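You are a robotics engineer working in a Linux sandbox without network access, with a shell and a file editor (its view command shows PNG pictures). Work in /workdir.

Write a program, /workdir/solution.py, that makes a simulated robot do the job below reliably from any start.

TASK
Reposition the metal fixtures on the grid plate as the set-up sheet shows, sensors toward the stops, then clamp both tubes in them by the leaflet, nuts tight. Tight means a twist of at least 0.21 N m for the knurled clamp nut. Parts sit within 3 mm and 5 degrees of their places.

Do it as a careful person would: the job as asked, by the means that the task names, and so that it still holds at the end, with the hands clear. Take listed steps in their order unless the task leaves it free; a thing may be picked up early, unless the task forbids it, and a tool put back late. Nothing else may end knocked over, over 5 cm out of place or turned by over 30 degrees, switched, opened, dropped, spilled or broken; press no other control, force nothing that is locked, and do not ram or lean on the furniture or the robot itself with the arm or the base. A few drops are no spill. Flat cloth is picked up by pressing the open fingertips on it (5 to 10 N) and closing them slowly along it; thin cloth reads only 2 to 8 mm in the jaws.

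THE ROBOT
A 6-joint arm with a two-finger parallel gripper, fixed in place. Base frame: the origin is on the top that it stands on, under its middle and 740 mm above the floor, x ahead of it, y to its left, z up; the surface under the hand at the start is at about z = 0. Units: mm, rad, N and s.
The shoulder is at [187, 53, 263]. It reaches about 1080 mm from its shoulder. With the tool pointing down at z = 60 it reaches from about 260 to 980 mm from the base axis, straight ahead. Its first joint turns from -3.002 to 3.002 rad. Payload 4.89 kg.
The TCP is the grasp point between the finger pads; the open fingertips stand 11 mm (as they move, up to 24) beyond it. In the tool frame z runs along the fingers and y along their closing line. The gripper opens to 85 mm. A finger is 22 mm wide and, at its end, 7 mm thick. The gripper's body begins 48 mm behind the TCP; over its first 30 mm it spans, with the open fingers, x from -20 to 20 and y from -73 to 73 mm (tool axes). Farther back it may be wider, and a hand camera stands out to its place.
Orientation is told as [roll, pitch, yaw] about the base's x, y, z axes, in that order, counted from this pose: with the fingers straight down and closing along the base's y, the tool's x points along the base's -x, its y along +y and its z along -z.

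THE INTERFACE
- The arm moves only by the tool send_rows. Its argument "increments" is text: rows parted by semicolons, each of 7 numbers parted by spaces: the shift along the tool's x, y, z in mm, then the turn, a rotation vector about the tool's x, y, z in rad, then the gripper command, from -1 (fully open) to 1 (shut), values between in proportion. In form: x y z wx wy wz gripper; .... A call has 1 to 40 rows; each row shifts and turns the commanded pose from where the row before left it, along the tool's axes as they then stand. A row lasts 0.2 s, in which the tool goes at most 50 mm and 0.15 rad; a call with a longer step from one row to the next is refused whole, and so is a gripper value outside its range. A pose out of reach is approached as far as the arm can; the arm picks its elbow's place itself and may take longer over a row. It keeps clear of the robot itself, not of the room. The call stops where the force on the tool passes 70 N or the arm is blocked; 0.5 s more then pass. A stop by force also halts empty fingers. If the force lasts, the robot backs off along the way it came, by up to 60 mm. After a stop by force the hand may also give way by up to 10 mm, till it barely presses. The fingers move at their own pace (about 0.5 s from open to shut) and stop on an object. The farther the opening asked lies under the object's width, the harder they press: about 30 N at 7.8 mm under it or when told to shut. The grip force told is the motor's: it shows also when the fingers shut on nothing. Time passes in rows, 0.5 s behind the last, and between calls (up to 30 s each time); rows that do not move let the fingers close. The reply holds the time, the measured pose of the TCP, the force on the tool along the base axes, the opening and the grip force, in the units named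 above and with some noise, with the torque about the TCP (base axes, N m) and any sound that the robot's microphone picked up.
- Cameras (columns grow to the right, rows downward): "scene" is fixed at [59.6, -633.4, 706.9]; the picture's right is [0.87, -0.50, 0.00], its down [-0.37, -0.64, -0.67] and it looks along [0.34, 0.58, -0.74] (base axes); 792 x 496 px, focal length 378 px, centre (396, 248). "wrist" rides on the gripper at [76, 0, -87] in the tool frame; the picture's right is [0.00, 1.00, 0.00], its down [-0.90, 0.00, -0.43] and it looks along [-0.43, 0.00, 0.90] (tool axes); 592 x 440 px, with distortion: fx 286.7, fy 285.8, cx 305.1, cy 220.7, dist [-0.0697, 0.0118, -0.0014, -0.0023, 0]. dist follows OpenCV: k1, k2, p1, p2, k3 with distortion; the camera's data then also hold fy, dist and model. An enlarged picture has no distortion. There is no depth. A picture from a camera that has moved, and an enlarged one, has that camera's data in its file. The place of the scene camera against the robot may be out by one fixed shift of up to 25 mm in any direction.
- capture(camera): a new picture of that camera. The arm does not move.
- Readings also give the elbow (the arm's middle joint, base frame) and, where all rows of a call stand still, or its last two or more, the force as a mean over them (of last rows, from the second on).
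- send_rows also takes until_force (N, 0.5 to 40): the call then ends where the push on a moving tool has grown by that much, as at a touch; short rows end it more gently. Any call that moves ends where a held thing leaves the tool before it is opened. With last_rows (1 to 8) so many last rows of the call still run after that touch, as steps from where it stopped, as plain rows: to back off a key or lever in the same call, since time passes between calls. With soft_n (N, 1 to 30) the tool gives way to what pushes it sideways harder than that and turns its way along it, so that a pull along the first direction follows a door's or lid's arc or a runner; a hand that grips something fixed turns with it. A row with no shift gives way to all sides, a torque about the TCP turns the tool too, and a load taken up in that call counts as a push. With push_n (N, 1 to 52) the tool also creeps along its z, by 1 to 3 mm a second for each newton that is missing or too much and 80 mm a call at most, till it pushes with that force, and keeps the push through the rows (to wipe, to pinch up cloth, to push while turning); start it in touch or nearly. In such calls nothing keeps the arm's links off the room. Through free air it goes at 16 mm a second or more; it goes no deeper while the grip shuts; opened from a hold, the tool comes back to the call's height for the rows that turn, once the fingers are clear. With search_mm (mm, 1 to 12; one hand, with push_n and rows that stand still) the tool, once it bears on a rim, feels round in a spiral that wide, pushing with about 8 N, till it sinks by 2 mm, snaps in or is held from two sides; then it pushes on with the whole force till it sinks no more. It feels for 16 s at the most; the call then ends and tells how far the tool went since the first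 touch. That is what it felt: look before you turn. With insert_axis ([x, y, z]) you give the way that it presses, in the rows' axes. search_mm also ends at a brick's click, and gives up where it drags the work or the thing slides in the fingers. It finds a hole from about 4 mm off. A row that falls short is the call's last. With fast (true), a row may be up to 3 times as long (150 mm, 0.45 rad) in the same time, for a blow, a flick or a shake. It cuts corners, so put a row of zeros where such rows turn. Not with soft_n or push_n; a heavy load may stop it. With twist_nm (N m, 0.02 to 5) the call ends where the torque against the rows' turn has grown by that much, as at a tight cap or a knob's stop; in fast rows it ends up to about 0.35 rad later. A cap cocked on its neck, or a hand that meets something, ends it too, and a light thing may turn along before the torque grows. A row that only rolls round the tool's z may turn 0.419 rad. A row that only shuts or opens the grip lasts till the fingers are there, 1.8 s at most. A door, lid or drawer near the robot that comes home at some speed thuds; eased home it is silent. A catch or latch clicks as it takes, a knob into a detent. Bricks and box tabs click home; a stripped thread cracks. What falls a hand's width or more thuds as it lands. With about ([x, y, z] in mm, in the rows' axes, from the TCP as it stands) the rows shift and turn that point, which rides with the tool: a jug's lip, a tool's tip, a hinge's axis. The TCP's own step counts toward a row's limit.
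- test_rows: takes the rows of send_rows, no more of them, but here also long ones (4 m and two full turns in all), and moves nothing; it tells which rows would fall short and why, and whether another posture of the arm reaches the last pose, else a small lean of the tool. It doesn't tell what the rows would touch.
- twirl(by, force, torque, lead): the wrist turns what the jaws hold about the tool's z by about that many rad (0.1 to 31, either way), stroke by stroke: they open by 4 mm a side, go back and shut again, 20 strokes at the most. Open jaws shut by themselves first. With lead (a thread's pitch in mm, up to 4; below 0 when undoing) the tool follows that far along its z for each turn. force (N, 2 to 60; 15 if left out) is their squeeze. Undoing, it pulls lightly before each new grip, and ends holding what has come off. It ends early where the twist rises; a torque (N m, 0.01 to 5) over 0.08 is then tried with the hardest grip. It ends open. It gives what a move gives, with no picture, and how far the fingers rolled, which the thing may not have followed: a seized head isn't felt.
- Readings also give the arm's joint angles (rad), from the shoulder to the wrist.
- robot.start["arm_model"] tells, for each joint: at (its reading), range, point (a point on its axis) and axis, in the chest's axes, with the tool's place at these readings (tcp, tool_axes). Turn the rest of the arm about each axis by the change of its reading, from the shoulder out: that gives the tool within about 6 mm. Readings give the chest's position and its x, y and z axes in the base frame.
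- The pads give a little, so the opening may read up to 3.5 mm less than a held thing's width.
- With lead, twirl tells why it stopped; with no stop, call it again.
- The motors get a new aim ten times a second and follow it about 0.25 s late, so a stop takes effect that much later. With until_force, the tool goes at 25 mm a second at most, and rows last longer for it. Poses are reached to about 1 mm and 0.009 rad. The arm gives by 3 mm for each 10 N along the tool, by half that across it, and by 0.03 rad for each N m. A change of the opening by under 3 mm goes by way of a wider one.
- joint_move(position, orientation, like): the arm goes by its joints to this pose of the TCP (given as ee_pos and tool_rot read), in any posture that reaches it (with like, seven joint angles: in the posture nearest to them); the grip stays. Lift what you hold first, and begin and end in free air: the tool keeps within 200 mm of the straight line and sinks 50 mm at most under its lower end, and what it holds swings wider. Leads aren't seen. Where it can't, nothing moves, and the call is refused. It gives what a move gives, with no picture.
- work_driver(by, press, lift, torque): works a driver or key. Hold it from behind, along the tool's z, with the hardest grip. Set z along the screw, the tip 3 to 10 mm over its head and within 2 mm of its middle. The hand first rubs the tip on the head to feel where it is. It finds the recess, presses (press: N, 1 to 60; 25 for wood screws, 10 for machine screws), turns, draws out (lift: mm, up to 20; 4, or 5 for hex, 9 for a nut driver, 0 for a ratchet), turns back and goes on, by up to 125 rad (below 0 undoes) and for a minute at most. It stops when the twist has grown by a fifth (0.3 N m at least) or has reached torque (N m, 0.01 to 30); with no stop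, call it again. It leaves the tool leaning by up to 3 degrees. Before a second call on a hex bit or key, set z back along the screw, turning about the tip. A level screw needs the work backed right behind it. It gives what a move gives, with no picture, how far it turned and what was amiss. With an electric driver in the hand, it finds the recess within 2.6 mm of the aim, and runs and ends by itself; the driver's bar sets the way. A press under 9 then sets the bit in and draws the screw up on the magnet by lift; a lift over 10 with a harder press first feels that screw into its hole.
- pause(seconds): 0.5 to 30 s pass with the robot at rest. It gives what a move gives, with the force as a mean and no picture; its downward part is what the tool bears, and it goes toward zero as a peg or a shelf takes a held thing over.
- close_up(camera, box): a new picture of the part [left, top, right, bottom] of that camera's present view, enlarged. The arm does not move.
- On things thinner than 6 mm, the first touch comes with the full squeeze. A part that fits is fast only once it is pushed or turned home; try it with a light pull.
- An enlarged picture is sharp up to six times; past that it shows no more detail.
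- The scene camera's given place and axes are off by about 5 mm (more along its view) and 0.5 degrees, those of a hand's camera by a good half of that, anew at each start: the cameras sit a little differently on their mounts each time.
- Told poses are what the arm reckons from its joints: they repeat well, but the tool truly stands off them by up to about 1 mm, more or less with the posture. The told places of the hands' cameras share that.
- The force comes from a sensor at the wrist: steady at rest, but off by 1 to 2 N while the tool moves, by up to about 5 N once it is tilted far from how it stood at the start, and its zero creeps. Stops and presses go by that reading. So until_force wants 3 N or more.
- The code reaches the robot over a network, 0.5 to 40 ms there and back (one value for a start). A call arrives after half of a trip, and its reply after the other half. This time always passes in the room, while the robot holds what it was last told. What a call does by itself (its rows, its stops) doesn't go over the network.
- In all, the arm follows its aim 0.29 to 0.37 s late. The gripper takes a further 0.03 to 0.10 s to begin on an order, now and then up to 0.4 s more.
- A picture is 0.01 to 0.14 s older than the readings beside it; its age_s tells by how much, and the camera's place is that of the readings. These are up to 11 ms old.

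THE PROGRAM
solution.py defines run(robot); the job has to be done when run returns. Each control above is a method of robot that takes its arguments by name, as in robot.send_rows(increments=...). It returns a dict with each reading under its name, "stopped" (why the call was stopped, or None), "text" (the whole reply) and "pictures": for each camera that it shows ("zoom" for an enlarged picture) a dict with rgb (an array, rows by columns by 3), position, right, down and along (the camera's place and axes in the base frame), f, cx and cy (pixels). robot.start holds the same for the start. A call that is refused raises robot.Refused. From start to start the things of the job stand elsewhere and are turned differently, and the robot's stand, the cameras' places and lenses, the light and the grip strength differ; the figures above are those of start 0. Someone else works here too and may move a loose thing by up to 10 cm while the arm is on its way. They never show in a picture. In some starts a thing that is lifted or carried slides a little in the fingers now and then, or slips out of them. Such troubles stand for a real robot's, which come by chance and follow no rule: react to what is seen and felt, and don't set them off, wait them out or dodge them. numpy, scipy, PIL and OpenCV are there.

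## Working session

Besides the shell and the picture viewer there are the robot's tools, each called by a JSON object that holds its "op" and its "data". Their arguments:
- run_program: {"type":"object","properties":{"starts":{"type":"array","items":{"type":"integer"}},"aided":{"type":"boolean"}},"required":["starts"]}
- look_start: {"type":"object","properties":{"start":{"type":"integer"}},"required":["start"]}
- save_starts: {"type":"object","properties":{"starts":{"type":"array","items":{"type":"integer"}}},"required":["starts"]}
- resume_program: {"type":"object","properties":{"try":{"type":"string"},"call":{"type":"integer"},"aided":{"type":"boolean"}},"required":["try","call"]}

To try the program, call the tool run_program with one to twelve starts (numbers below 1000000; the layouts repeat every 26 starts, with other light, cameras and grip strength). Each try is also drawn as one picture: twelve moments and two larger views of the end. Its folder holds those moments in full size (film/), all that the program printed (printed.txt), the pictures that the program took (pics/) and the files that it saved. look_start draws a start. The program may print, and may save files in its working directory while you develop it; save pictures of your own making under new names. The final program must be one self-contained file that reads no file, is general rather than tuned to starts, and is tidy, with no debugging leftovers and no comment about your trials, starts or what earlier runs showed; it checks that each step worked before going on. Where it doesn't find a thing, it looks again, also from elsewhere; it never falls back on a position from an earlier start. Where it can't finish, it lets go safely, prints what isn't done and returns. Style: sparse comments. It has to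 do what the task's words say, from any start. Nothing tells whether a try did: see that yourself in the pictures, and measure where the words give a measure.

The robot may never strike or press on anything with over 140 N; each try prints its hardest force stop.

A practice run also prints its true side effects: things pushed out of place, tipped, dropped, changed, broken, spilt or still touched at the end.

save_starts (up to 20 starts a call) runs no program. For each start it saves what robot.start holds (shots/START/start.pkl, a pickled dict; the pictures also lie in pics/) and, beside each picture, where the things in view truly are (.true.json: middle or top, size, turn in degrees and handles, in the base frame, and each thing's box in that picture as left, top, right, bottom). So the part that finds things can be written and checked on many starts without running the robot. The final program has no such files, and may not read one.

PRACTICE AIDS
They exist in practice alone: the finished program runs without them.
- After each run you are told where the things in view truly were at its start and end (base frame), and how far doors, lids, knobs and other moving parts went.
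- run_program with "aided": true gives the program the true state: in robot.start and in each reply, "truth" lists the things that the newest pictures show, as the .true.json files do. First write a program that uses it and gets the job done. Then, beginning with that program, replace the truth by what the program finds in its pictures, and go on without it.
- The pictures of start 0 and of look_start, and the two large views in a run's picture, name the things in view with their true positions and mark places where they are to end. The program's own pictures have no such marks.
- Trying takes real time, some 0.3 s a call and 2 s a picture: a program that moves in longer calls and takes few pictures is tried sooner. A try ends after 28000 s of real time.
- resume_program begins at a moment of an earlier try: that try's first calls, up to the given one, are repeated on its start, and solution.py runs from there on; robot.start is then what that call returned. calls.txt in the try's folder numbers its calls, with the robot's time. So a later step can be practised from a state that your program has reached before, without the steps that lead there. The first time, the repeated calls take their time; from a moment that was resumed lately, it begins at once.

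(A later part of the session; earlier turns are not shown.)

```bash
cd /workdir && wc -l src/*.py && cat src/i_job.py
```

```text
  146 src/a_base.py
   17 src/a_dev.py
  238 src/b0_shapes.py
  120 src/b_plate.py
   91 src/c_kin.py
  114 src/d_arm.py
  290 src/e_find.py
   89 src/e_world.py
   62 src/f_eyes.py
  149 src/g_plan.py
  107 src/h_look.py
  245 src/i_job.py
 1668 total
# ---------------------------------------------------------------- the job

THREAD_PITCH = 3.0
TIGHT = 0.35
HELD = (0.7, 1.5, 0.4, 0.004, 0.008, 0.008)
SLIPPED = (3.0, 1.5, 5.0, 0.004, 0.2, 0.008)


class Job:
    def __init__(self, robot):
        self.robot = robot
        self.arm = Arm(robot)
        self.scout = Scout(robot, self.arm)
        self.eyes = self.scout.eyes
        self.held = None
        self.done = []

    @property
    def bench(self):
        return self.scout.bench

    def run(self):
        self.scout.survey()
        for kind, places in LAYOUT.items():
            for place in places:
                self.install(kind, self.bench.plate @ place)

    def install(self, kind, goal):
        last_seen = None
        for _ in range(12):
            if len(self.bench.of_kind(kind)) < COUNT[kind]:
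                self.scout.find_again(kind, last_seen)
            spare = [t for t in self.bench.of_kind(kind) if t not in self.done]
            if not spare:
                raise Failed(f"a {kind} is not found")
            thing = min(spare, key=lambda t: norm(t.middle - (goal[:3, 3] if last_seen is None else last_seen)))
            trace("=====", kind, apply(inverse(self.bench.plate), goal[:3, 3]), "from", apply(inverse(self.bench.plate), thing.middle), "t", self.arm.reply.get("t"))  # DEV
            try:
                planner, move = self.approach(thing, goal)
                self.pick(thing, planner, move)
                if self.put(thing, planner, move) and move.final:
                    self.done.append(thing)
                    return
                last_seen = thing.middle
            except Mishap as mishap:
                print(f"{kind}: {mishap}")
                trace("MISHAP", mishap)  # DEV
                self.free_hand(thing)
                last_seen = thing.middle
                self.bench.things.remove(thing)
        raise Failed(f"a {kind} could not be put in its place")

    def hold(self, thing, held):
        self.held = held
        self.arm.load = join() if held is None else placed(held, thing.shape.boxes)

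    def free_hand(self, thing):
        """Sets down what the hand still holds and lifts the hand clear."""
        arm = self.arm
        if self.held is not None:
            arm.follow([], rest=2)
            if arm.width > 5:
                arm.feel(Z * 45, 25, 5.0)
                rest = thing.shape.resting(pose(axes=(arm.tool @ self.held)[:3, :3]))
                planner = Planner(arm, self.bench, thing)
                tools = np.array([shifted(T, Z * 25) @ inverse(self.held) for T in planner.stopovers(rest)])
                with contextlib.suppress(Mishap):
                    arm.travel(tools[planner.best_tool(tools, arm.width)[1] or 0], planner.obstacles)
                arm.feel(-Z * arm.aim[2, 3], 6, 4.0)
            thing.pose = arm.tool @ self.held
            self.hold(thing, None)
        if arm.grip == 1:
            arm.set_width(arm.width + 8)
        arm.follow(line(arm.aim, shifted(arm.aim, Z * np.clip(170 - arm.aim[2, 3], 0, 85))))
        arm.set_width(85)

    def hover(self, thing, T):
        """The pose over T in which the open hand is clear of everything."""
        obstacles = self.bench.boxes()
        poses = [shifted(T, Z * (max(HOVER, 0.94 * thing.shape.radius) + extra)) for extra in (0, 15, 30, 50, 70)]
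        poses = poses[:1] + [above for above in poses[1:] if self.arm.reach.joints(above) is not None]
        return max(poses, key=lambda above: clearance(self.arm.boxes(above), obstacles, 15.0))

    def approach(self, thing, goal):
        """Brings the open hand over a thing and measures it there."""
        inspected = False
        for _ in range(5):
            planner, planned = Planner(self.arm, self.bench, thing), thing.pose
            move = planner.next_move(planned, goal)
            if move is None:
                if inspected:
                    self.drag(thing, *planner.dragging(goal))
                self.scout.inspect(thing, [])
                inspected = True
                continue
            grip = planned @ move.turned @ move.grasp.tool
            trace("plan w", move.grasp.width, "cost", move.grasp.cost, "tilts", np.degrees(tilt(grip)), np.degrees(tilt(move.end @ move.grasp.tool)), move.final, thing.steady)  # DEV
            self.arm.travel(self.hover(thing, grip), self.bench.boxes())
            views = [self.eyes.take(thing.middle, thing.shape.radius + 15)]
            self.scout.measure(thing, views, LEVELLED if thing.steady or inspected else RESTING)
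            if not (thing.steady or inspected):
                self.scout.inspect(thing, views)
                inspected = True
            elif distance(thing.kind, planned, thing.pose) < 4.0:
                return planner, move
        raise Mishap("it doesn't keep still")

    def drag(self, thing, T, shift):
        arm = self.arm
        arm.travel(self.hover(thing, T), self.bench.boxes())
        arm.set_width(0)
        arm.glide(shifted(T, Z * 8))
        arm.feel(-Z * 20, 5)
        arm.follow([arm.aim] * 4 + line(arm.aim, shifted(arm.aim, shift), 2.0), push_n=7)
        thing.pose = shifted(thing.pose, shift)
        arm.glide(self.hover(thing, arm.aim))
        arm.set_width(85)

    @staticmethod
    def opening(planner, T, width):
        roomy = (width + extra for extra in (18, 13, 9) if planner.room(shifted(T, Z * 5), width, width + extra) > 3)
        return next(roomy, width + 6)

    def pick(self, thing, planner, move):
        arm, width = self.arm, move.grasp.width
        grip = thing.pose @ move.turned @ move.grasp.tool
        arm.set_width(self.opening(planner, grip, width))
        top = apply(thing.pose, thing.shape.corners)[:, 2].max()
        drop = top + 12 - apply(grip, [(x, 0, fingertip(width)) for x in (-11, 11)])[:, 2].min()
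        arm.glide(shifted(grip, Z * drop))
        if not arm.feel(grip[:3, 3] - arm.aim[:3, 3], 8, 4.0) and arm.tool[2, 3] > grip[2, 3] + 2:
            raise Mishap("the fingers met something")
        arm.set_width(0)
        if not width - 5 < arm.width < width + 2:
            raise Mishap("the grip missed")
        off = inverse(arm.tool) @ grip
        trace("gripped", arm.width, off[:3, 3], np.degrees(turn_of(off)))  # DEV
        if not arm.feel(Z * 20, 30, 5.0):
            raise Mishap("it didn't come along")
        self.hold(thing, pose(off[:3, 3] * (1, 0, 1), turn(turn_of(off) * Y)) @ inverse(move.grasp.tool))

    def sight(self, thing, place):
        """From one picture of the held thing and the holes: the pose of the tool that seats it."""
        tool, kind = self.arm.tool, thing.kind
        T = tool @ self.held
        middle = apply(T, thing.shape.middle)
        views = [self.eyes.take(middle - Z * 10, 70 if kind in FIXTURES else None)]
        others = self.bench.boxes(thing)
        side = unit(tool[:3, 1] * (1, 1, 0))
        frame = pose(axes=np.c_[np.cross(side, Z), side, Z])
        pads = apply(tool, Z * 12)
        fits = [(0.12, refine(views, kind, T, others, (2.5, 1.5, 1.0), HELD, frame))]
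        for sunk, swung in itertools.product((0, 6), (0, -0.15, 0.15)):
            start = pose(pads - Z * sunk, turn(side * swung)) @ shifted(T, -pads)
            fits.append((0.0, refine(views, kind, start, others, loose=SLIPPED, frame=frame)))
        score, seen = max(((bonus + agreement(views, kind, fit, others), fit) for bonus, fit in fits), key=lambda f: f[0])
        shift = plate_shift(views[0], self.bench.plate)
        trace("in hand", views[0].n, np.array([agreement(views, kind, f, others) for _, f in fits]), (apply(seen, thing.shape.middle) - middle) @ frame[:3, :3], np.degrees(turn_of(seen @ inverse(T))) @ frame[:3, :3], "plate", shift @ frame[:3, :3])  # DEV
        note(views, kind, T, seen, others)  # DEV
        if score < LIKELY:
            raise Mishap("it has shifted in the fingers")
        self.hold(thing, inverse(tool) @ seen)
        return shifted(place, shift) @ inverse(self.held)

    def line_up(self, thing, target, height):
        """Goes over the target so that the thing's lowest part, not the TCP, is in line."""
        arm = self.arm
        if norm(turn_of(target @ inverse(arm.aim))) > 0.012:
            arm.glide(shifted(target, Z * (height + 4)))
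        foot = apply(self.held, -Z * PIN * (thing.kind in FIXTURES))
        arm.glide(pose(apply(target, foot) - arm.tool[:3, :3] @ foot + Z * height, arm.aim[:3, :3]))

    def lower(self, thing, target, entry):
        """Feels a thing down to its seat. False if it sticks on the way."""
        arm = self.arm
        if thing.kind == "tube" and entry:
            self.line_up(thing, shifted(target, self.bench.plate[:3, 0]), entry + 5)
            if not arm.feel(-Z * (entry - 1), 8):
                return False
            entry = 0.0
        self.line_up(thing, target, entry + 5)

        def left():
            return arm.tool[2, 3] - target[2, 3]

        arm.feel(-Z * (left() + 8), 6 if thing.kind == "nut" or not entry else 10)
        trace("short", (arm.tool - target)[:3, 3], arm.force)  # DEV
        if thing.kind == "nut":
            return True
        if entry and left() > 2.5:
            arm.follow([], rest=1, push_n=12, search_mm=3, insert_axis=[float(v) for v in -arm.aim[2, :3]])
            arm.follow([shifted(arm.aim, Z * 3)])
            arm.lose_track()
            trace("searched", (arm.tool - target)[:3, 3], arm.force)  # DEV
        return left() < 7

    def screw_down(self, seat):
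        """Runs a nut down its stud until the asked torque no longer turns it."""
        arm = self.arm
        for _ in range(10):
            arm.read(self.robot.twirl(by=31, force=15, torque=TIGHT, lead=THREAD_PITCH))
            arm.lose_track()
            trace("twirl", (arm.tool - seat)[:3, 3], arm.reply["fingers rolled"], arm.reply["stopped"], extra(arm.reply))  # DEV
            if "torque asked for" in (arm.reply["stopped"] or "") and abs(arm.reply["fingers rolled"]) < 0.15:
                return
            if arm.tool[2, 3] < seat[2, 3] - 4:
                break
        raise Mishap("it doesn't get tight")

    def put(self, thing, planner, move):
        """Carries the held thing to the end of a move; true if it is then seen there."""
        arm = self.arm
        entry = ENTRY[thing.kind] if move.final or thing.shape.lowest(move.end) > 1 else 0.0
        arm.travel(shifted(move.end, Z * (entry + 16)) @ inverse(self.held), planner.obstacles)
        for _ in range(3):
            target = self.sight(thing, move.end)
            swung = norm(turn_of(target @ inverse(arm.aim)))
            if swung > 0.05 and (thing.kind == "nut" or planner.best_tool(target[None], move.grasp.width)[1] is None):
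                raise Mishap("it has turned in the fingers")
            if self.lower(thing, target, entry):
                break
            arm.glide(shifted(arm.aim, Z * (target[2, 3] + entry + 10 - arm.aim[2, 3])))
        else:
            raise Mishap("it doesn't go in")
        thing.pose = move.end
        self.hold(thing, None)
        if thing.kind == "nut" and move.final:
            self.screw_down(target)
        arm.set_width(self.opening(planner, arm.tool, move.grasp.width))
        arm.glide(self.hover(thing, arm.aim))
        arm.set_width(85)
        view = self.eyes.take(thing.middle, max(thing.shape.radius + 15, 80))
        view.pose = shifted(view.pose, -plate_shift(view, self.bench.plate))
        self.scout.measure(thing, [view], LEVELLED)
        thing.steady = distance(thing.kind, thing.pose, move.end) < 2.5
        trace("placed", thing.steady, distance(thing.kind, thing.pose, move.end))  # DEV
        return thing.steady


def run(robot):
    job = Job(robot)
    try:
        job.run()
    except Failed as failure:
        print("Not finished:", failure)
```

```bash
cd /workdir && cat src/h_look.py src/f_eyes.py
```

```text
# ---------------------------------------------------------------- looking round

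SURVEY = [(-370, 50), (-190, 70), (0, 70), (200, 70), (400, 70), (400, -170), (200, -170), (0, -170), (-200, -170)]
WIDER_SURVEY = [(-400, -60), (-300, 120), (-100, 140), (100, 140), (300, 140), (480, 0), (480, -260), (300, -300),
                (300, -60), (100, -60), (100, -300), (-100, -300), (-100, -60)]
SEARCH_ORDER = ("stop", "sensor", "nut", "vee", "strap", "tube", "washer")


class Scout:
    """Takes the hand camera about and keeps the bench's record up to date."""

    def __init__(self, robot, arm):
        self.robot, self.arm = robot, arm
        self.eyes = Eyes(robot, arm)
        self.bench = None

    def look(self, target, distance, radius=None, toward=Z, unseen=UNSEEN, **wishes):
        """A list with the view of a target, or an empty one if no station can be reached."""
        obstacles = join(unseen, self.bench.boxes() if self.bench else ROBOT_FOOT)
        for T in itertools.islice(self.eyes.stations(target, distance, toward, obstacles, **wishes), 6):
            try:
                self.arm.travel(T, obstacles)
                return [self.eyes.take(target, radius)]
            except Mishap:
                continue
        return []

    def find_plate(self):
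        views = [View(p) for p in self.robot.start["pictures"].values()]
        fits = [fit_grid(v.on_level(dots, PLATE_TOP)) for v in views for dots in [dark_dots(v)]]
        for angle in (-0.6, 0.0, -1.2, 0.6, 1.2):
            if max(count for _, count, _ in fits) < 12:
                fits += [fit_grid(v.on_level(dark_dots(v), PLATE_TOP)) for v in self.look(turn(Z * angle) @ X * 560, 480)]
        plate = max(fits, key=lambda fit: fit[1] + 3 * fit[2])[0]
        views = []
        for _ in range(3):
            if plate is None:
                break
            for roll, x, y in ((-2.2, -130, 50), (-0.7, 130, 50), (0.8, 130, -50), (2.3, -130, -50)):
                views += self.look(apply(plate, (x, y, PLATE_TOP)), 420, roll=roll)
            plate, _, lead = fit_grid(np.vstack([HOLES[:0]] + [v.on_level(dark_dots(v), PLATE_TOP) for v in views]))
            if lead >= 2:
                self.eyes.mount_error, plate = calibrate(views, plate)
                self.bench = Bench(facing_front(plate, views))
                self.eyes.grey = plate_colour(views, plate)
                trace("plate", self.bench.plate[:3, 3], np.degrees(turn_of(self.bench.plate)), self.eyes.mount_error[:3, 3], self.eyes.grey)  # DEV
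                for view in views:
                    view.grey = self.eyes.grey
                return views
        raise Failed("the grid plate is not found")

    def sweep(self, spots):
        return [view for x, y in spots for view in self.look(apply(self.bench.plate, (x, y, 10)), 470, 196)]

    def survey(self):
        views = self.find_plate() + self.sweep(SURVEY)
        bench = self.bench
        bench.things += find_cards(views, bench.plate)
        self.take_stock(views, ("rack",) + SEARCH_ORDER)
        if any(len(bench.of_kind(kind)) < COUNT[kind] for kind in COUNT):
            self.take_stock(self.sweep(WIDER_SURVEY) + views, SEARCH_ORDER)

    def take_stock(self, views, kinds, middle=None, half=680):
        """Adds the things that are missing from the record and that the views show."""
        bench = self.bench
        for kind in kinds:
            missing = COUNT.get(kind, 1) - len(bench.of_kind(kind))
            if missing:
                for score, thing in bench.search(views, kind, bench.plate[:3, 3] if middle is None else middle, half, missing):
                    trace("found", kind, score, apply(inverse(bench.plate), thing.middle), thing.pose[2, :3])  # DEV
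                    if score > LIKELY:
                        thing.steady = settle_down(thing)
                        bench.things.append(thing)

    def find_again(self, kind, near=None):
        """Searches for a missing thing, first about where it was last."""
        views = []
        if near is not None:
            near = near * (1, 1, 0) + Z * 20
            for _ in range(3):
                views += self.look(near, 380, 160, unseen=UNSEEN_PARTS, apart=[v.eye for v in views])
            self.take_stock(views, [kind], near, 170)
        for spots in (SURVEY, WIDER_SURVEY):
            if len(self.bench.of_kind(kind)) < COUNT[kind]:
                views += self.sweep(spots)
                self.take_stock(views, [kind])

    def measure(self, thing, views, loose):
        others = self.bench.boxes(thing)
        T = refine(views, thing.kind, thing.pose, others, loose=loose)
        score = agreement(views, thing.kind, T, others)
        trace("measure", thing.kind, [v.n for v in views], score, apply(T, thing.shape.middle) - thing.middle, np.degrees(turn_of(T @ inverse(thing.pose))))  # DEV
        note(views, thing.kind, thing.pose, T, others)  # DEV
        if score < LIKELY:
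            raise Mishap("it is not seen where it should be")
        thing.pose = T

    def inspect(self, thing, views):
        """Measures a thing from two sides."""
        screens = apply(thing.pose, thing.shape.points[::8]) + Z * 3, self.bench.boxes(thing)
        for _ in range(2 - len(views)):
            views = views + self.look(thing.middle, 190 + 1.2 * thing.shape.radius, thing.shape.radius + 15,
                                      unseen=join(), apart=[v.eye for v in views], screens=screens)
        self.measure(thing, views, RESTING)
        thing.steady = settle_down(thing)


# ---------------------------------------------------------------- the hand camera

FREE_SIGHT = unit([0.0, -0.31, 1.0])
UNSEEN = box(3000, 3000, (0, 262))
UNSEEN_PARTS = box(3000, 3000, (0, 100))


class Eyes:
    def __init__(self, robot, arm):
        self.robot, self.arm = robot, arm
        self.lens = View(robot.start["pictures"]["wrist"])
        self.mount = inverse(arm.tool) @ self.lens.told
        self.mount_error = pose()
        self.grey = None

    def camera(self, tool):
        return tool @ self.mount @ self.mount_error

    def take(self, target=None, radius=None):
        """The whole picture, or an enlarged one of a ball about the target."""
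        if radius is None:
            picture = self.robot.capture(camera="wrist")["pictures"]["wrist"]
        else:
            ball = target + radius * np.vstack([np.eye(3), -np.eye(3)]) @ self.camera(self.arm.tool)[:3, :3].T
            pixels = self.lens.project(ball, self.camera(self.arm.tool))
            half = self.lens.size / 2 * np.clip((np.ptp(pixels, axis=0) / self.lens.size).max(), 1 / 6, 0.98)
            middle = np.clip((pixels.min(0) + pixels.max(0)) / 2, half, self.lens.size - half)
            window = [round(float(v), 1) for v in (*(middle - half), *(middle + half))]
            picture = self.robot.close_up(camera="wrist", box=window)["pictures"]["zoom"]
        view = View(picture, self.mount_error)
        view.grey = self.grey
        view.tool = self.arm.tool  # DEV
        view.hand = placed(self.arm.tool, join(finger_boxes(self.arm.width - 4), PALM[1:2]))
        keep(view)  # DEV
        return view

    def stations(self, target, distance, toward, obstacles, roll=None, apart=(), screens=None):
        """Tool poses that show the target beside the fingers, the best first."""
        reach = self.arm.reach
        now = reach.solve(self.arm.tool)[0]
        sight = self.mount[:3, :3] @ FREE_SIGHT
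        directions = [unit(toward), Z] + [unit(Z + side) for t in (0.25, 0.55, 0.95) for side in circle(t, 12)]
        found = []
        for direction in directions:
            eye = target + direction * distance
            cost = 4 * norm(direction - unit(toward))
            cost += sum(12 * max(0.0, 0.6 - norm(direction - unit(other - target))) for other in apart)
            if screens is not None:
                cost += 10 * hidden(screens[0], eye, screens[1]).mean()
            for yaw in np.arange(12) * np.pi / 6:
                axes = pointing_down(yaw)
                pivot = np.cross(axes @ sight, -direction)
                axes = turn(unit(pivot) * np.arcsin(norm(pivot))) @ axes
                T = pose(eye - axes @ self.mount[:3, 3], axes)
                q = reach.joints(T)
                if q is not None:
                    twist = 0.35 * abs(q[5] - now[5]) if roll is None else 2 * abs(q[5] - roll)
                    found.append((cost + twist + 1.5 * norm(axes[:, 2] + Z), T))
        found.sort(key=lambda item: item[0])
        return (T for _, T in found if self.arm.gap(T, obstacles) > 18)
```

```bash
cd /workdir && cat src/a_base.py src/a_dev.py src/b0_shapes.py
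```

```text
"""Sets up the tube fixture: vees, stops, sensors, tubes, straps, washers, nuts.

Lengths are in mm. Poses are 4x4 matrices in the robot's base frame unless named otherwise.
The plate frame has x along the letters, y along the row numbers and z = 0 on the bench.
"""
import contextlib
import functools
import itertools

import cv2
import numpy as np
from scipy import ndimage
from scipy.optimize import least_squares
from scipy.spatial import ConvexHull, cKDTree
from scipy.spatial.transform import Rotation

PITCH = 40.0
PLATE_TOP = 18.0
PLATE_HALF = (225.0, 125.0)
HOLES = np.array([[(i - 5) * PITCH, (j - 2.5) * PITCH, PLATE_TOP] for i in range(11) for j in range(6)])
STUDS = np.array([[-PITCH, 0.0], [PITCH, 0.0]])
X, Y, Z = np.eye(3)


class Failed(Exception):
    """The job can't go on."""


class Mishap(Failed):
    """A step went wrong and may be tried again."""


# ---------------------------------------------------------------- geometry

def turn(vector):
    return cv2.Rodrigues(np.asarray(vector, float))[0]


def turn_of(matrix):
    return Rotation.from_matrix(matrix[:3, :3]).as_rotvec()


def pose(position=(0, 0, 0), axes=None):
    T = np.eye(4)
    T[:3, 3] = position
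    if axes is not None:
        T[:3, :3] = axes
    return T


def inverse(T):
    return pose(-T[:3, :3].T @ T[:3, 3], T[:3, :3].T)


def apply(T, points):
    return np.asarray(points, float) @ T[:3, :3].T + T[:3, 3]


def shifted(T, by):
    return pose(T[:3, 3] + by, T[:3, :3])


def nudged(T, step):
    return pose(T[:3, 3] + step[:3], turn(step[3:]) @ T[:3, :3])


def norm(v):
    return np.linalg.norm(v, axis=-1)


def unit(v):
    v = np.asarray(v, float)
    return v / np.maximum(norm(v), 1e-9)[..., None]


def wrap(angle):
    return (angle + np.pi) % (2 * np.pi) - np.pi


def circle(radius, count):
    a = np.arange(count) * 2 * np.pi / count
    return radius * np.c_[np.cos(a), np.sin(a), np.zeros(count)]


def pointing_down(yaw=0.0, lean=0.0):
    return turn(Z * yaw) @ np.diag([-1.0, 1.0, -1.0]) @ turn(Y * lean)


# ---------------------------------------------------------------- pictures

class View:
    def __init__(self, picture, mount_error=None):
        self.rgb = np.ascontiguousarray(picture["rgb"], dtype=np.uint8)
        self.size = np.array(self.rgb.shape[1::-1])
        u, _, vt = np.linalg.svd(np.array([picture[k] for k in ("right", "down", "along")], float).T)
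        self.told = pose(picture["position"], u @ vt)
        self.f = np.array([picture["f"], picture.get("fy", picture["f"])], float)
        self.centre = np.array([picture["cx"], picture["cy"]], float) - 0.5
        self.dist = np.array(picture.get("dist", np.zeros(5)), float)
        self.correct(mount_error)

    def correct(self, mount_error):
        self.pose = self.told if mount_error is None else self.told @ mount_error
        self.eye = self.pose[:3, 3]

    def project(self, points, camera=None):
        camera = self.pose if camera is None else camera
        q = (np.asarray(points, float) - camera[:3, 3]) @ camera[:3, :3]
        depth = np.maximum(q[..., 2], 1.0)
        x, y = q[..., 0] / depth, q[..., 1] / depth
        if self.dist.any():
            k1, k2, p1, p2, k3 = self.dist
            x, y = np.clip(x, -3, 3), np.clip(y, -3, 3)
            r2 = x * x + y * y
            k = 1 + r2 * (k1 + r2 * (k2 + r2 * k3))
            x, y = (x * k + 2 * p1 * x * y + p2 * (r2 + 2 * x * x),
                    y * k + p1 * (r2 + 2 * y * y) + 2 * p2 * x * y)
        return np.stack([x, y], -1) * self.f + self.centre

    def rays(self, pixels):
        K = np.array([[self.f[0], 0, self.centre[0]], [0, self.f[1], self.centre[1]], [0, 0, 1]])
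        xy = cv2.undistortPoints(np.asarray(pixels, float).reshape(-1, 1, 2), K, self.dist)[:, 0]
        return unit(np.c_[xy, np.ones(len(xy))] @ self.pose[:3, :3].T)

    def on_level(self, pixels, z):
        if not len(pixels):
            return np.zeros((0, 3))
        rays = self.rays(pixels)
        return self.eye + rays * ((z - self.eye[2]) / np.minimum(rays[:, 2], -1e-3))[:, None]

    def inside(self, pixels, margin=2):
        return np.all((pixels >= margin) & (pixels <= self.size - 1 - margin), axis=-1)

    def scale(self, point):
        """Pixels per mm at a point."""
        return self.f[0] / max((point - self.eye) @ self.pose[:3, 2], 20.0)


def sample(image, pixels):
    pixels = np.asarray(pixels, np.float32)
    flat = pixels.reshape(-1, 2)
    padded = np.resize(flat, (len(flat) // 512 + 1, 512, 2))
    values = cv2.remap(image, padded, None, cv2.INTER_LINEAR, borderMode=cv2.BORDER_REPLICATE)
    return values.reshape((-1,) + image.shape[2:])[:len(flat)].reshape(pixels.shape[:-1] + image.shape[2:])


import time  # DEV
np.set_printoptions(precision=2, suppress=True, linewidth=200)  # DEV
LOG = []  # DEV
def trace(*a):  # DEV
    if not LOG: LOG.extend([open("log.txt", "w"), time.time()])  # DEV
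    print("%5.0f" % (time.time() - LOG[1]), *[round(float(v), 2) if isinstance(v, float) else v for v in a], file=LOG[0], flush=True)  # DEV
def extra(r):  # DEV
    return [l for l in r["text"].split("\n") if l.split(":")[0] not in ("ee_pos", "tool_rot", "contact_force", "width", "joint angles", "elbow", "chest position", "chest axes", "joints allow a turn about the tool's z of") and not l.startswith("stopped")]  # DEV
VIEWS = []  # DEV
def keep(view):  # DEV
    import pickle  # DEV
    d = dict(view.__dict__); d["rgb"] = cv2.imencode(".jpg", d["rgb"], [1, 97, cv2.IMWRITE_JPEG_SAMPLING_FACTOR, 0x111111])[1]  # DEV
    pickle.dump(d, open("views.pkl", "ab")); trace("VIEW", len(VIEWS)); view.n = len(VIEWS); VIEWS.append(0)  # DEV
DEBUG = False  # DEV
def note(views, kind, before, after, others):  # DEV
    import pickle  # DEV
    pickle.dump(([v.n for v in views], kind, before, after, others), open("notes.pkl", "ab"))  # DEV
# ---------------------------------------------------------------- boxes, for clearance and sight lines

def box(x, y, z):
    """One box as an array of 1 x 3 x 5: three axes, the middle and the half sizes."""
    spans = np.array([(-s, s) if np.isscalar(s) else sorted(s) for s in (x, y, z)], float)
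    return np.c_[np.eye(3), spans.mean(1), np.diff(spans)[:, 0] / 2][None]


def join(*groups):
    return np.concatenate((np.zeros((0, 3, 5)),) + groups)


def placed(T, boxes):
    out = boxes.copy()
    out[:, :, :4] = T[:3, :3] @ boxes[:, :, :4]
    out[:, :, 3] += T[:3, 3]
    return out


def octagon(radius, z):
    return join(*[placed(pose(axes=turn(Z * k * np.pi / 4)), box(radius, 0.41 * radius, z)) for k in range(4)])


def bar(start, end, radius):
    along = unit(end - start)
    side = unit(np.cross(along, Z if abs(along[2]) < 0.9 else X))
    return placed(pose(start, np.c_[side, np.cross(along, side), along]),
                  box(radius, radius, (-radius, norm(end - start) + radius)))


def clearance(first, second, cap=30.0):
    """The least gap between two groups of boxes, by separating axes."""
    offset = first[:, None, :, 3] - second[None, :, :, 3]
    local = np.abs(np.einsum("abk,bkj->abj", offset, second[:, :, :3]))
    near = norm(np.maximum(local - second[:, :, 4], 0)) - norm(first[:, :, 4])[:, None] < cap
    i, j = np.nonzero(near)
    if not len(i):
        return cap
    a, b = first[i, :, :3].transpose(0, 2, 1), second[j, :, :3].transpose(0, 2, 1)
    crossed = np.cross(a[:, :, None], b[:, None]).reshape(-1, 9, 3)
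    axes = np.concatenate([a, b, unit(crossed + 1e-6 * a[:, :1])], 1)
    gap = (np.abs(axes @ offset[i, j, :, None]) - np.abs(axes @ first[i, :, :3]) @ first[i, :, 4:]
           - np.abs(axes @ second[j, :, :3]) @ second[j, :, 4:])
    return min(cap, gap.max(1).min())


def hidden(points, eye, boxes):
    if not len(boxes) or not len(points):
        return np.zeros(len(points), bool)
    middle = points.mean(0)
    sight = unit(eye - middle)
    offset = boxes[:, :, 3] - middle
    aside = norm(offset - np.clip(offset @ sight, 0, norm(eye - middle))[:, None] * sight)
    boxes = boxes[aside < norm(boxes[:, :, 4]) + norm(points - middle).max()]
    start = (points - boxes[:, None, :, 3]) @ boxes[:, :, :3]
    way = (eye - points) @ boxes[:, :, :3] + 1e-9
    half = boxes[:, None, :, 4] * np.sign(way)
    enter, leave = ((-half - start) / way).max(2), ((half - start) / way).min(2)
    return (np.maximum(enter, 0) < np.minimum(leave, 1)).any(0)


def fingertip(width):
    """How far the fingertips stand beyond the TCP."""
    return 24.0 + 57.15 * (np.sqrt(1 - (width / 114.3 - 0.103) ** 2) - 0.9947)


def finger_boxes(width):
    tip, inner = fingertip(width), width / 2
    return join(*[box(half, (s * inner, s * (inner + thick)), z) for s in (-1, 1) for half, thick, z in (
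        (11, 7.5, (tip - 6, tip)), (11, 14, (tip - 42, tip - 6)), (17, 32, (-48, tip - 42)))])


PALM = join(box(20, 60, (-48, -35)), box(21, 74, (-98, -48)), octagon(41, (-200, -88)),
            box((40, 102), 17, (-126, -80)), box((-56, -30), 20, (-126, -80)))
POLE = np.array([-88.0, -167.0, 0.0])
ROBOT_FOOT = join(box((-122, 153), (-220, 136), (0, 102)), placed(pose((60, 0, 0)), octagon(85, (100, 340))),
                  placed(pose(POLE), octagon(27, (100, 1400))))
BENCH = box(3000, 3000, (-200, 0))


# ---------------------------------------------------------------- the parts

def block(x, y, z):
    b = box(x, y, z)[0]
    return b[:, 3] + b[:, 4] * np.array(list(itertools.product((-1, 1), repeat=3)))


def prism(half_x, outline):
    return np.array([[s * half_x, y, z] for s in (-1, 1) for y, z in outline], float)


def lathe(*profile):
    return np.vstack([circle(radius, 32) + Z * z for radius, z in profile])


class Shape:
    """A union of convex solids, with points along its edges for fitting it to pictures."""

    def __init__(self, solids, boxes, rests, trim=(), rims=(), rounding=0.0, spacing=3.0, symmetry=()):
        self.solids, self.boxes, self.rounding = solids, boxes, rounding
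        self.symmetry = [pose()] + [pose(axes=turn(axis * np.pi)) for axis in symmetry]
        hulls = [ConvexHull(s) for s in list(solids) + list(trim)]
        self.planes = [np.unique(h.equations.round(5), axis=0) for h in hulls]
        self.corners = np.vstack([h.points for h in hulls])
        body = np.vstack(solids)
        self.middle = (body.min(0) + body.max(0)) / 2
        self.radius = norm(self.corners - self.middle).max()
        self.rests = [self.resting(pose(axes=turn(np.radians(r)))) for r in rests]
        rows = []
        for k, hull in enumerate(hulls):
            for face, neighbours in enumerate(hull.neighbors):
                for other in neighbours[neighbours > face]:
                    n1, n2 = hull.equations[[face, other], :3]
                    if n1 @ n2 > 0.9999:
                        continue
                    a, b = hull.points[np.intersect1d(hull.simplices[face], hull.simplices[other])]
                    count = max(1, round(norm(b - a) / spacing))
                    weight = min(norm(b - a), 30 + 0.2 * norm(b - a)) / count
                    rows += [np.r_[a + (b - a) * (i + 0.5) / count, unit(b - a), n1, n2, weight, k]
                             for i in range(count)]
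        rows = np.array(rows)
        for k, planes in enumerate(self.planes):
            rows = rows[(rows[:, 13] == k) | ((rows[:, :3] @ planes[:, :3].T + planes[:, 3]).max(1) > 0.05)]
        for radius, z, side in rims:
            rows = np.vstack([rows] + [np.r_[p + Z * z, unit(np.cross(Z, p)), Z * side, Z * side, radius * 0.4, -1]
                                       for p in circle(radius, 16)])
        self.points, self.along, self.normal1, self.normal2 = np.split(rows[:, :12], 4, axis=1)
        self.weight, self.owner = rows[:, 12], rows[:, 13].astype(int)
        self.sharp = ((self.normal1 * self.normal2).sum(1) < 0.8) | (self.owner < 0)

    def lowest(self, T):
        return apply(T, self.corners)[:, 2].min()

    def resting(self, T, level=0.0):
        return shifted(T, Z * (level - self.lowest(T)))

    def visible(self, T, eye):
        """Indices of the edge points that an eye sees, and which of them lie on an outline."""
        way = apply(inverse(T), eye) - self.points
        front1, front2 = (way * self.normal1).sum(1) > 0, (way * self.normal2).sum(1) > 0
        outline = front1 ^ front2
        index = np.flatnonzero(outline | (front1 & front2 & self.sharp))
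        for k, planes in enumerate(self.planes if len(self.planes) > 1 else ()):
            rate = way[index] @ planes[:, :3].T + 1e-9
            cross = -(self.points[index] @ planes[:, :3].T + planes[:, 3] + 0.1) / rate
            enter, leave = np.where(rate < 0, cross, 0).max(1), np.where(rate > 0, cross, 1).min(1)
            index = index[(enter >= leave) | (self.owner[index] == k)]
        return index, outline[index]


PIN = 13.0
TUBE_LEVEL = PLATE_TOP + 37.7
STUD_TOP = 109.0
ALONG_X = pose(axes=turn(Y * np.pi / 2))
CARD_LEAN = pose(axes=turn(X * np.radians(-30)))


def make_shapes():
    pins = [lathe((2.3, -PIN), (3.8, 1.5 - PIN), (3.8, 0)) + Y * y for y in (-20, 20)]
    pin_boxes = join(box(3.5, (-23.5, -16.5), (-PIN, 0)), box(3.5, (16.5, 23.5), (-PIN, 0)))
    stop, post = ([(10, 26, (0, 12)), (10, half, (12, 62))] for half in (16, 14))
    barrel = pose((0, 0, 37.7)) @ ALONG_X
    probe = [apply(barrel, lathe((6, 10), (6, 26))), apply(barrel, lathe((6, -16), (6, -10)))]
    cradle = [block((x - 23, x + 23), (y - 6, y + 6), (4, 28)) for x in (-25.5, 25.5) for y in (-60, 60)]
    return {
        "vee": Shape([block(10, 26, (0, 21))] + [prism(10, [(s, 21), (16 * s, 36), (26 * s, 36), (26 * s, 21)])
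                                                 for s in (-1, 1)],
                     join(box(10, 26, (0, 21)), box(10, (-26, -14), (21, 36)), box(10, (14, 26), (21, 36)),
                          pin_boxes),
                     [(0, 0, 0), (0, 90, 0), (90, 0, 0), (180, 0, 0)], pins, rounding=0.3, symmetry=[Z]),
        "stop": Shape([block(*b) for b in stop], join(*[box(*b) for b in stop], pin_boxes),
                      [(0, 0, 0), (0, 90, 0), (101.3, 0, 0), (180, 0, 0)], pins, rounding=1.2, symmetry=[Z]),
        "sensor": Shape([block(*b) for b in post],
                        join(*[box(*b) for b in post], box((-16, 26), 6, (31.7, 43.7)), box((10, 14), 10, (29, 46.4)),
                             pin_boxes),
                        [(0, 0, 0), (0, 63.6, 0), (0, -79.3, 0), (103.5, 0, 0), (-103.5, 0, 0), (180, 0, 0)],
                        pins + probe, rounding=0.6),
        "tube": Shape([apply(ALONG_X, lathe((12.5, -100), (12.5, 100)))], placed(ALONG_X, octagon(12.5, 100)),
                      [(0, 0, 0)], spacing=5.0, symmetry=[Z]),
        "strap": Shape([block(11, 62, (0, 12))] + [prism(11, [(54 * s, 0), (56 * s, -8), (62 * s, -8), (62 * s, 0)])
                                                   for s in (-1, 1)],
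                       join(box(11, 62, (0, 12)), box(11, (-62, -54), (-8, 0)), box(11, (54, 62), (-8, 0))),
                       [(0, 0, 0), (0, 90, 0), (0, 180, 0)], rims=[(4.8, 12, 1), (4.8, 0, -1)], rounding=0.3,
                       symmetry=[Z]),
        "washer": Shape([lathe((12, -4), (12, 4))], octagon(12, 4), [(0, 0, 0), (90, 0, 0)],
                        rims=[(5.0, 4, 1), (5.0, -4, -1)], rounding=1.0, symmetry=[X]),
        "nut": Shape([lathe((16, 7), (16, 20)), lathe((10, 0), (10, 7))], join(octagon(16, (7, 20)), box(9, 9, (0, 7))),
                     [(0, 0, 0), (180, 0, 0), (90, 0, 0)], rims=[(4.5, 20, 1), (4.5, 0, -1)], rounding=1.0),
        "rack": Shape([block(53, 85, (0, 4))], join(box(53, 85, (0, 4)), box(49, (-67, -53), (4, 30)),
                                                   box(49, (53, 67), (4, 30)), box(3, 80, (4, 14))),
                      [(0, 0, 0)], cradle, spacing=5.0, symmetry=[Z]),
        "card": Shape([apply(CARD_LEAN, block(214, (0, 0.5), (0, 303)))],
                      join(placed(CARD_LEAN, box(214, (0, 5), (0, 303))), box(200, (100, 180), (0, 170))),
                      [(0, 0, 0)], spacing=12.0),
    }


SHAPES = make_shapes()
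COUNT = {"vee": 4, "stop": 2, "sensor": 2, "tube": 2, "strap": 2, "washer": 2, "nut": 2}
FIXTURES = ("vee", "stop", "sensor")
ROUND = {"tube": X, "washer": Z, "nut": Z}
WORK_AREA = box((-520, 580), (-400, 300), 500)
PLATE_BOX = box(*PLATE_HALF, (0, PLATE_TOP))
TAB_BOXES = join(*[box((225 * s, 250 * s), (y - 14, y + 14), (0, 17)) for s in (-1, 1) for y in (-80, 80)])
STUD_BOXES = join(*[box((x - r, x + r), r, (PLATE_TOP, top)) for x, _ in STUDS
                    for r, top in ((4, STUD_TOP), (8, PLATE_TOP + 7))])

# The places on the set-up sheet, in the leaflet's order, and how far each part slides down to its seat.
LAYOUT = {
    "vee": [pose((x, y, PLATE_TOP)) for y in (-40, 40) for x in (-80, 80)],
    "stop": [pose((-120, y, PLATE_TOP)) for y in (40, -40)],
    "sensor": [pose((120, y, PLATE_TOP), turn(Z * np.pi)) for y in (40, -40)],
    "tube": [pose((-9, y, TUBE_LEVEL)) for y in (40, -40)],
    "strap": [pose((x, y, TUBE_LEVEL + 12.5)) for x, y in STUDS],
    "washer": [pose((x, y, TUBE_LEVEL + 28.5)) for x, y in STUDS],
    "nut": [pose((x, y, TUBE_LEVEL + 32.5)) for x, y in STUDS],
}
ENTRY = {"vee": PIN, "stop": PIN, "sensor": PIN, "tube": 37.0, "strap": 41.0, "washer": 29.0, "nut": 21.0}


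class Thing:
    def __init__(self, kind, T):
        self.kind, self.shape, self.pose = kind, SHAPES[kind], T
        self.steady = False

    @property
    def middle(self):
        return apply(self.pose, self.shape.middle)

    @property
    def boxes(self):
        return placed(self.pose, self.shape.boxes)

    @property
    def body(self):
        return self.boxes[:-2] if self.kind in FIXTURES else self.boxes
```

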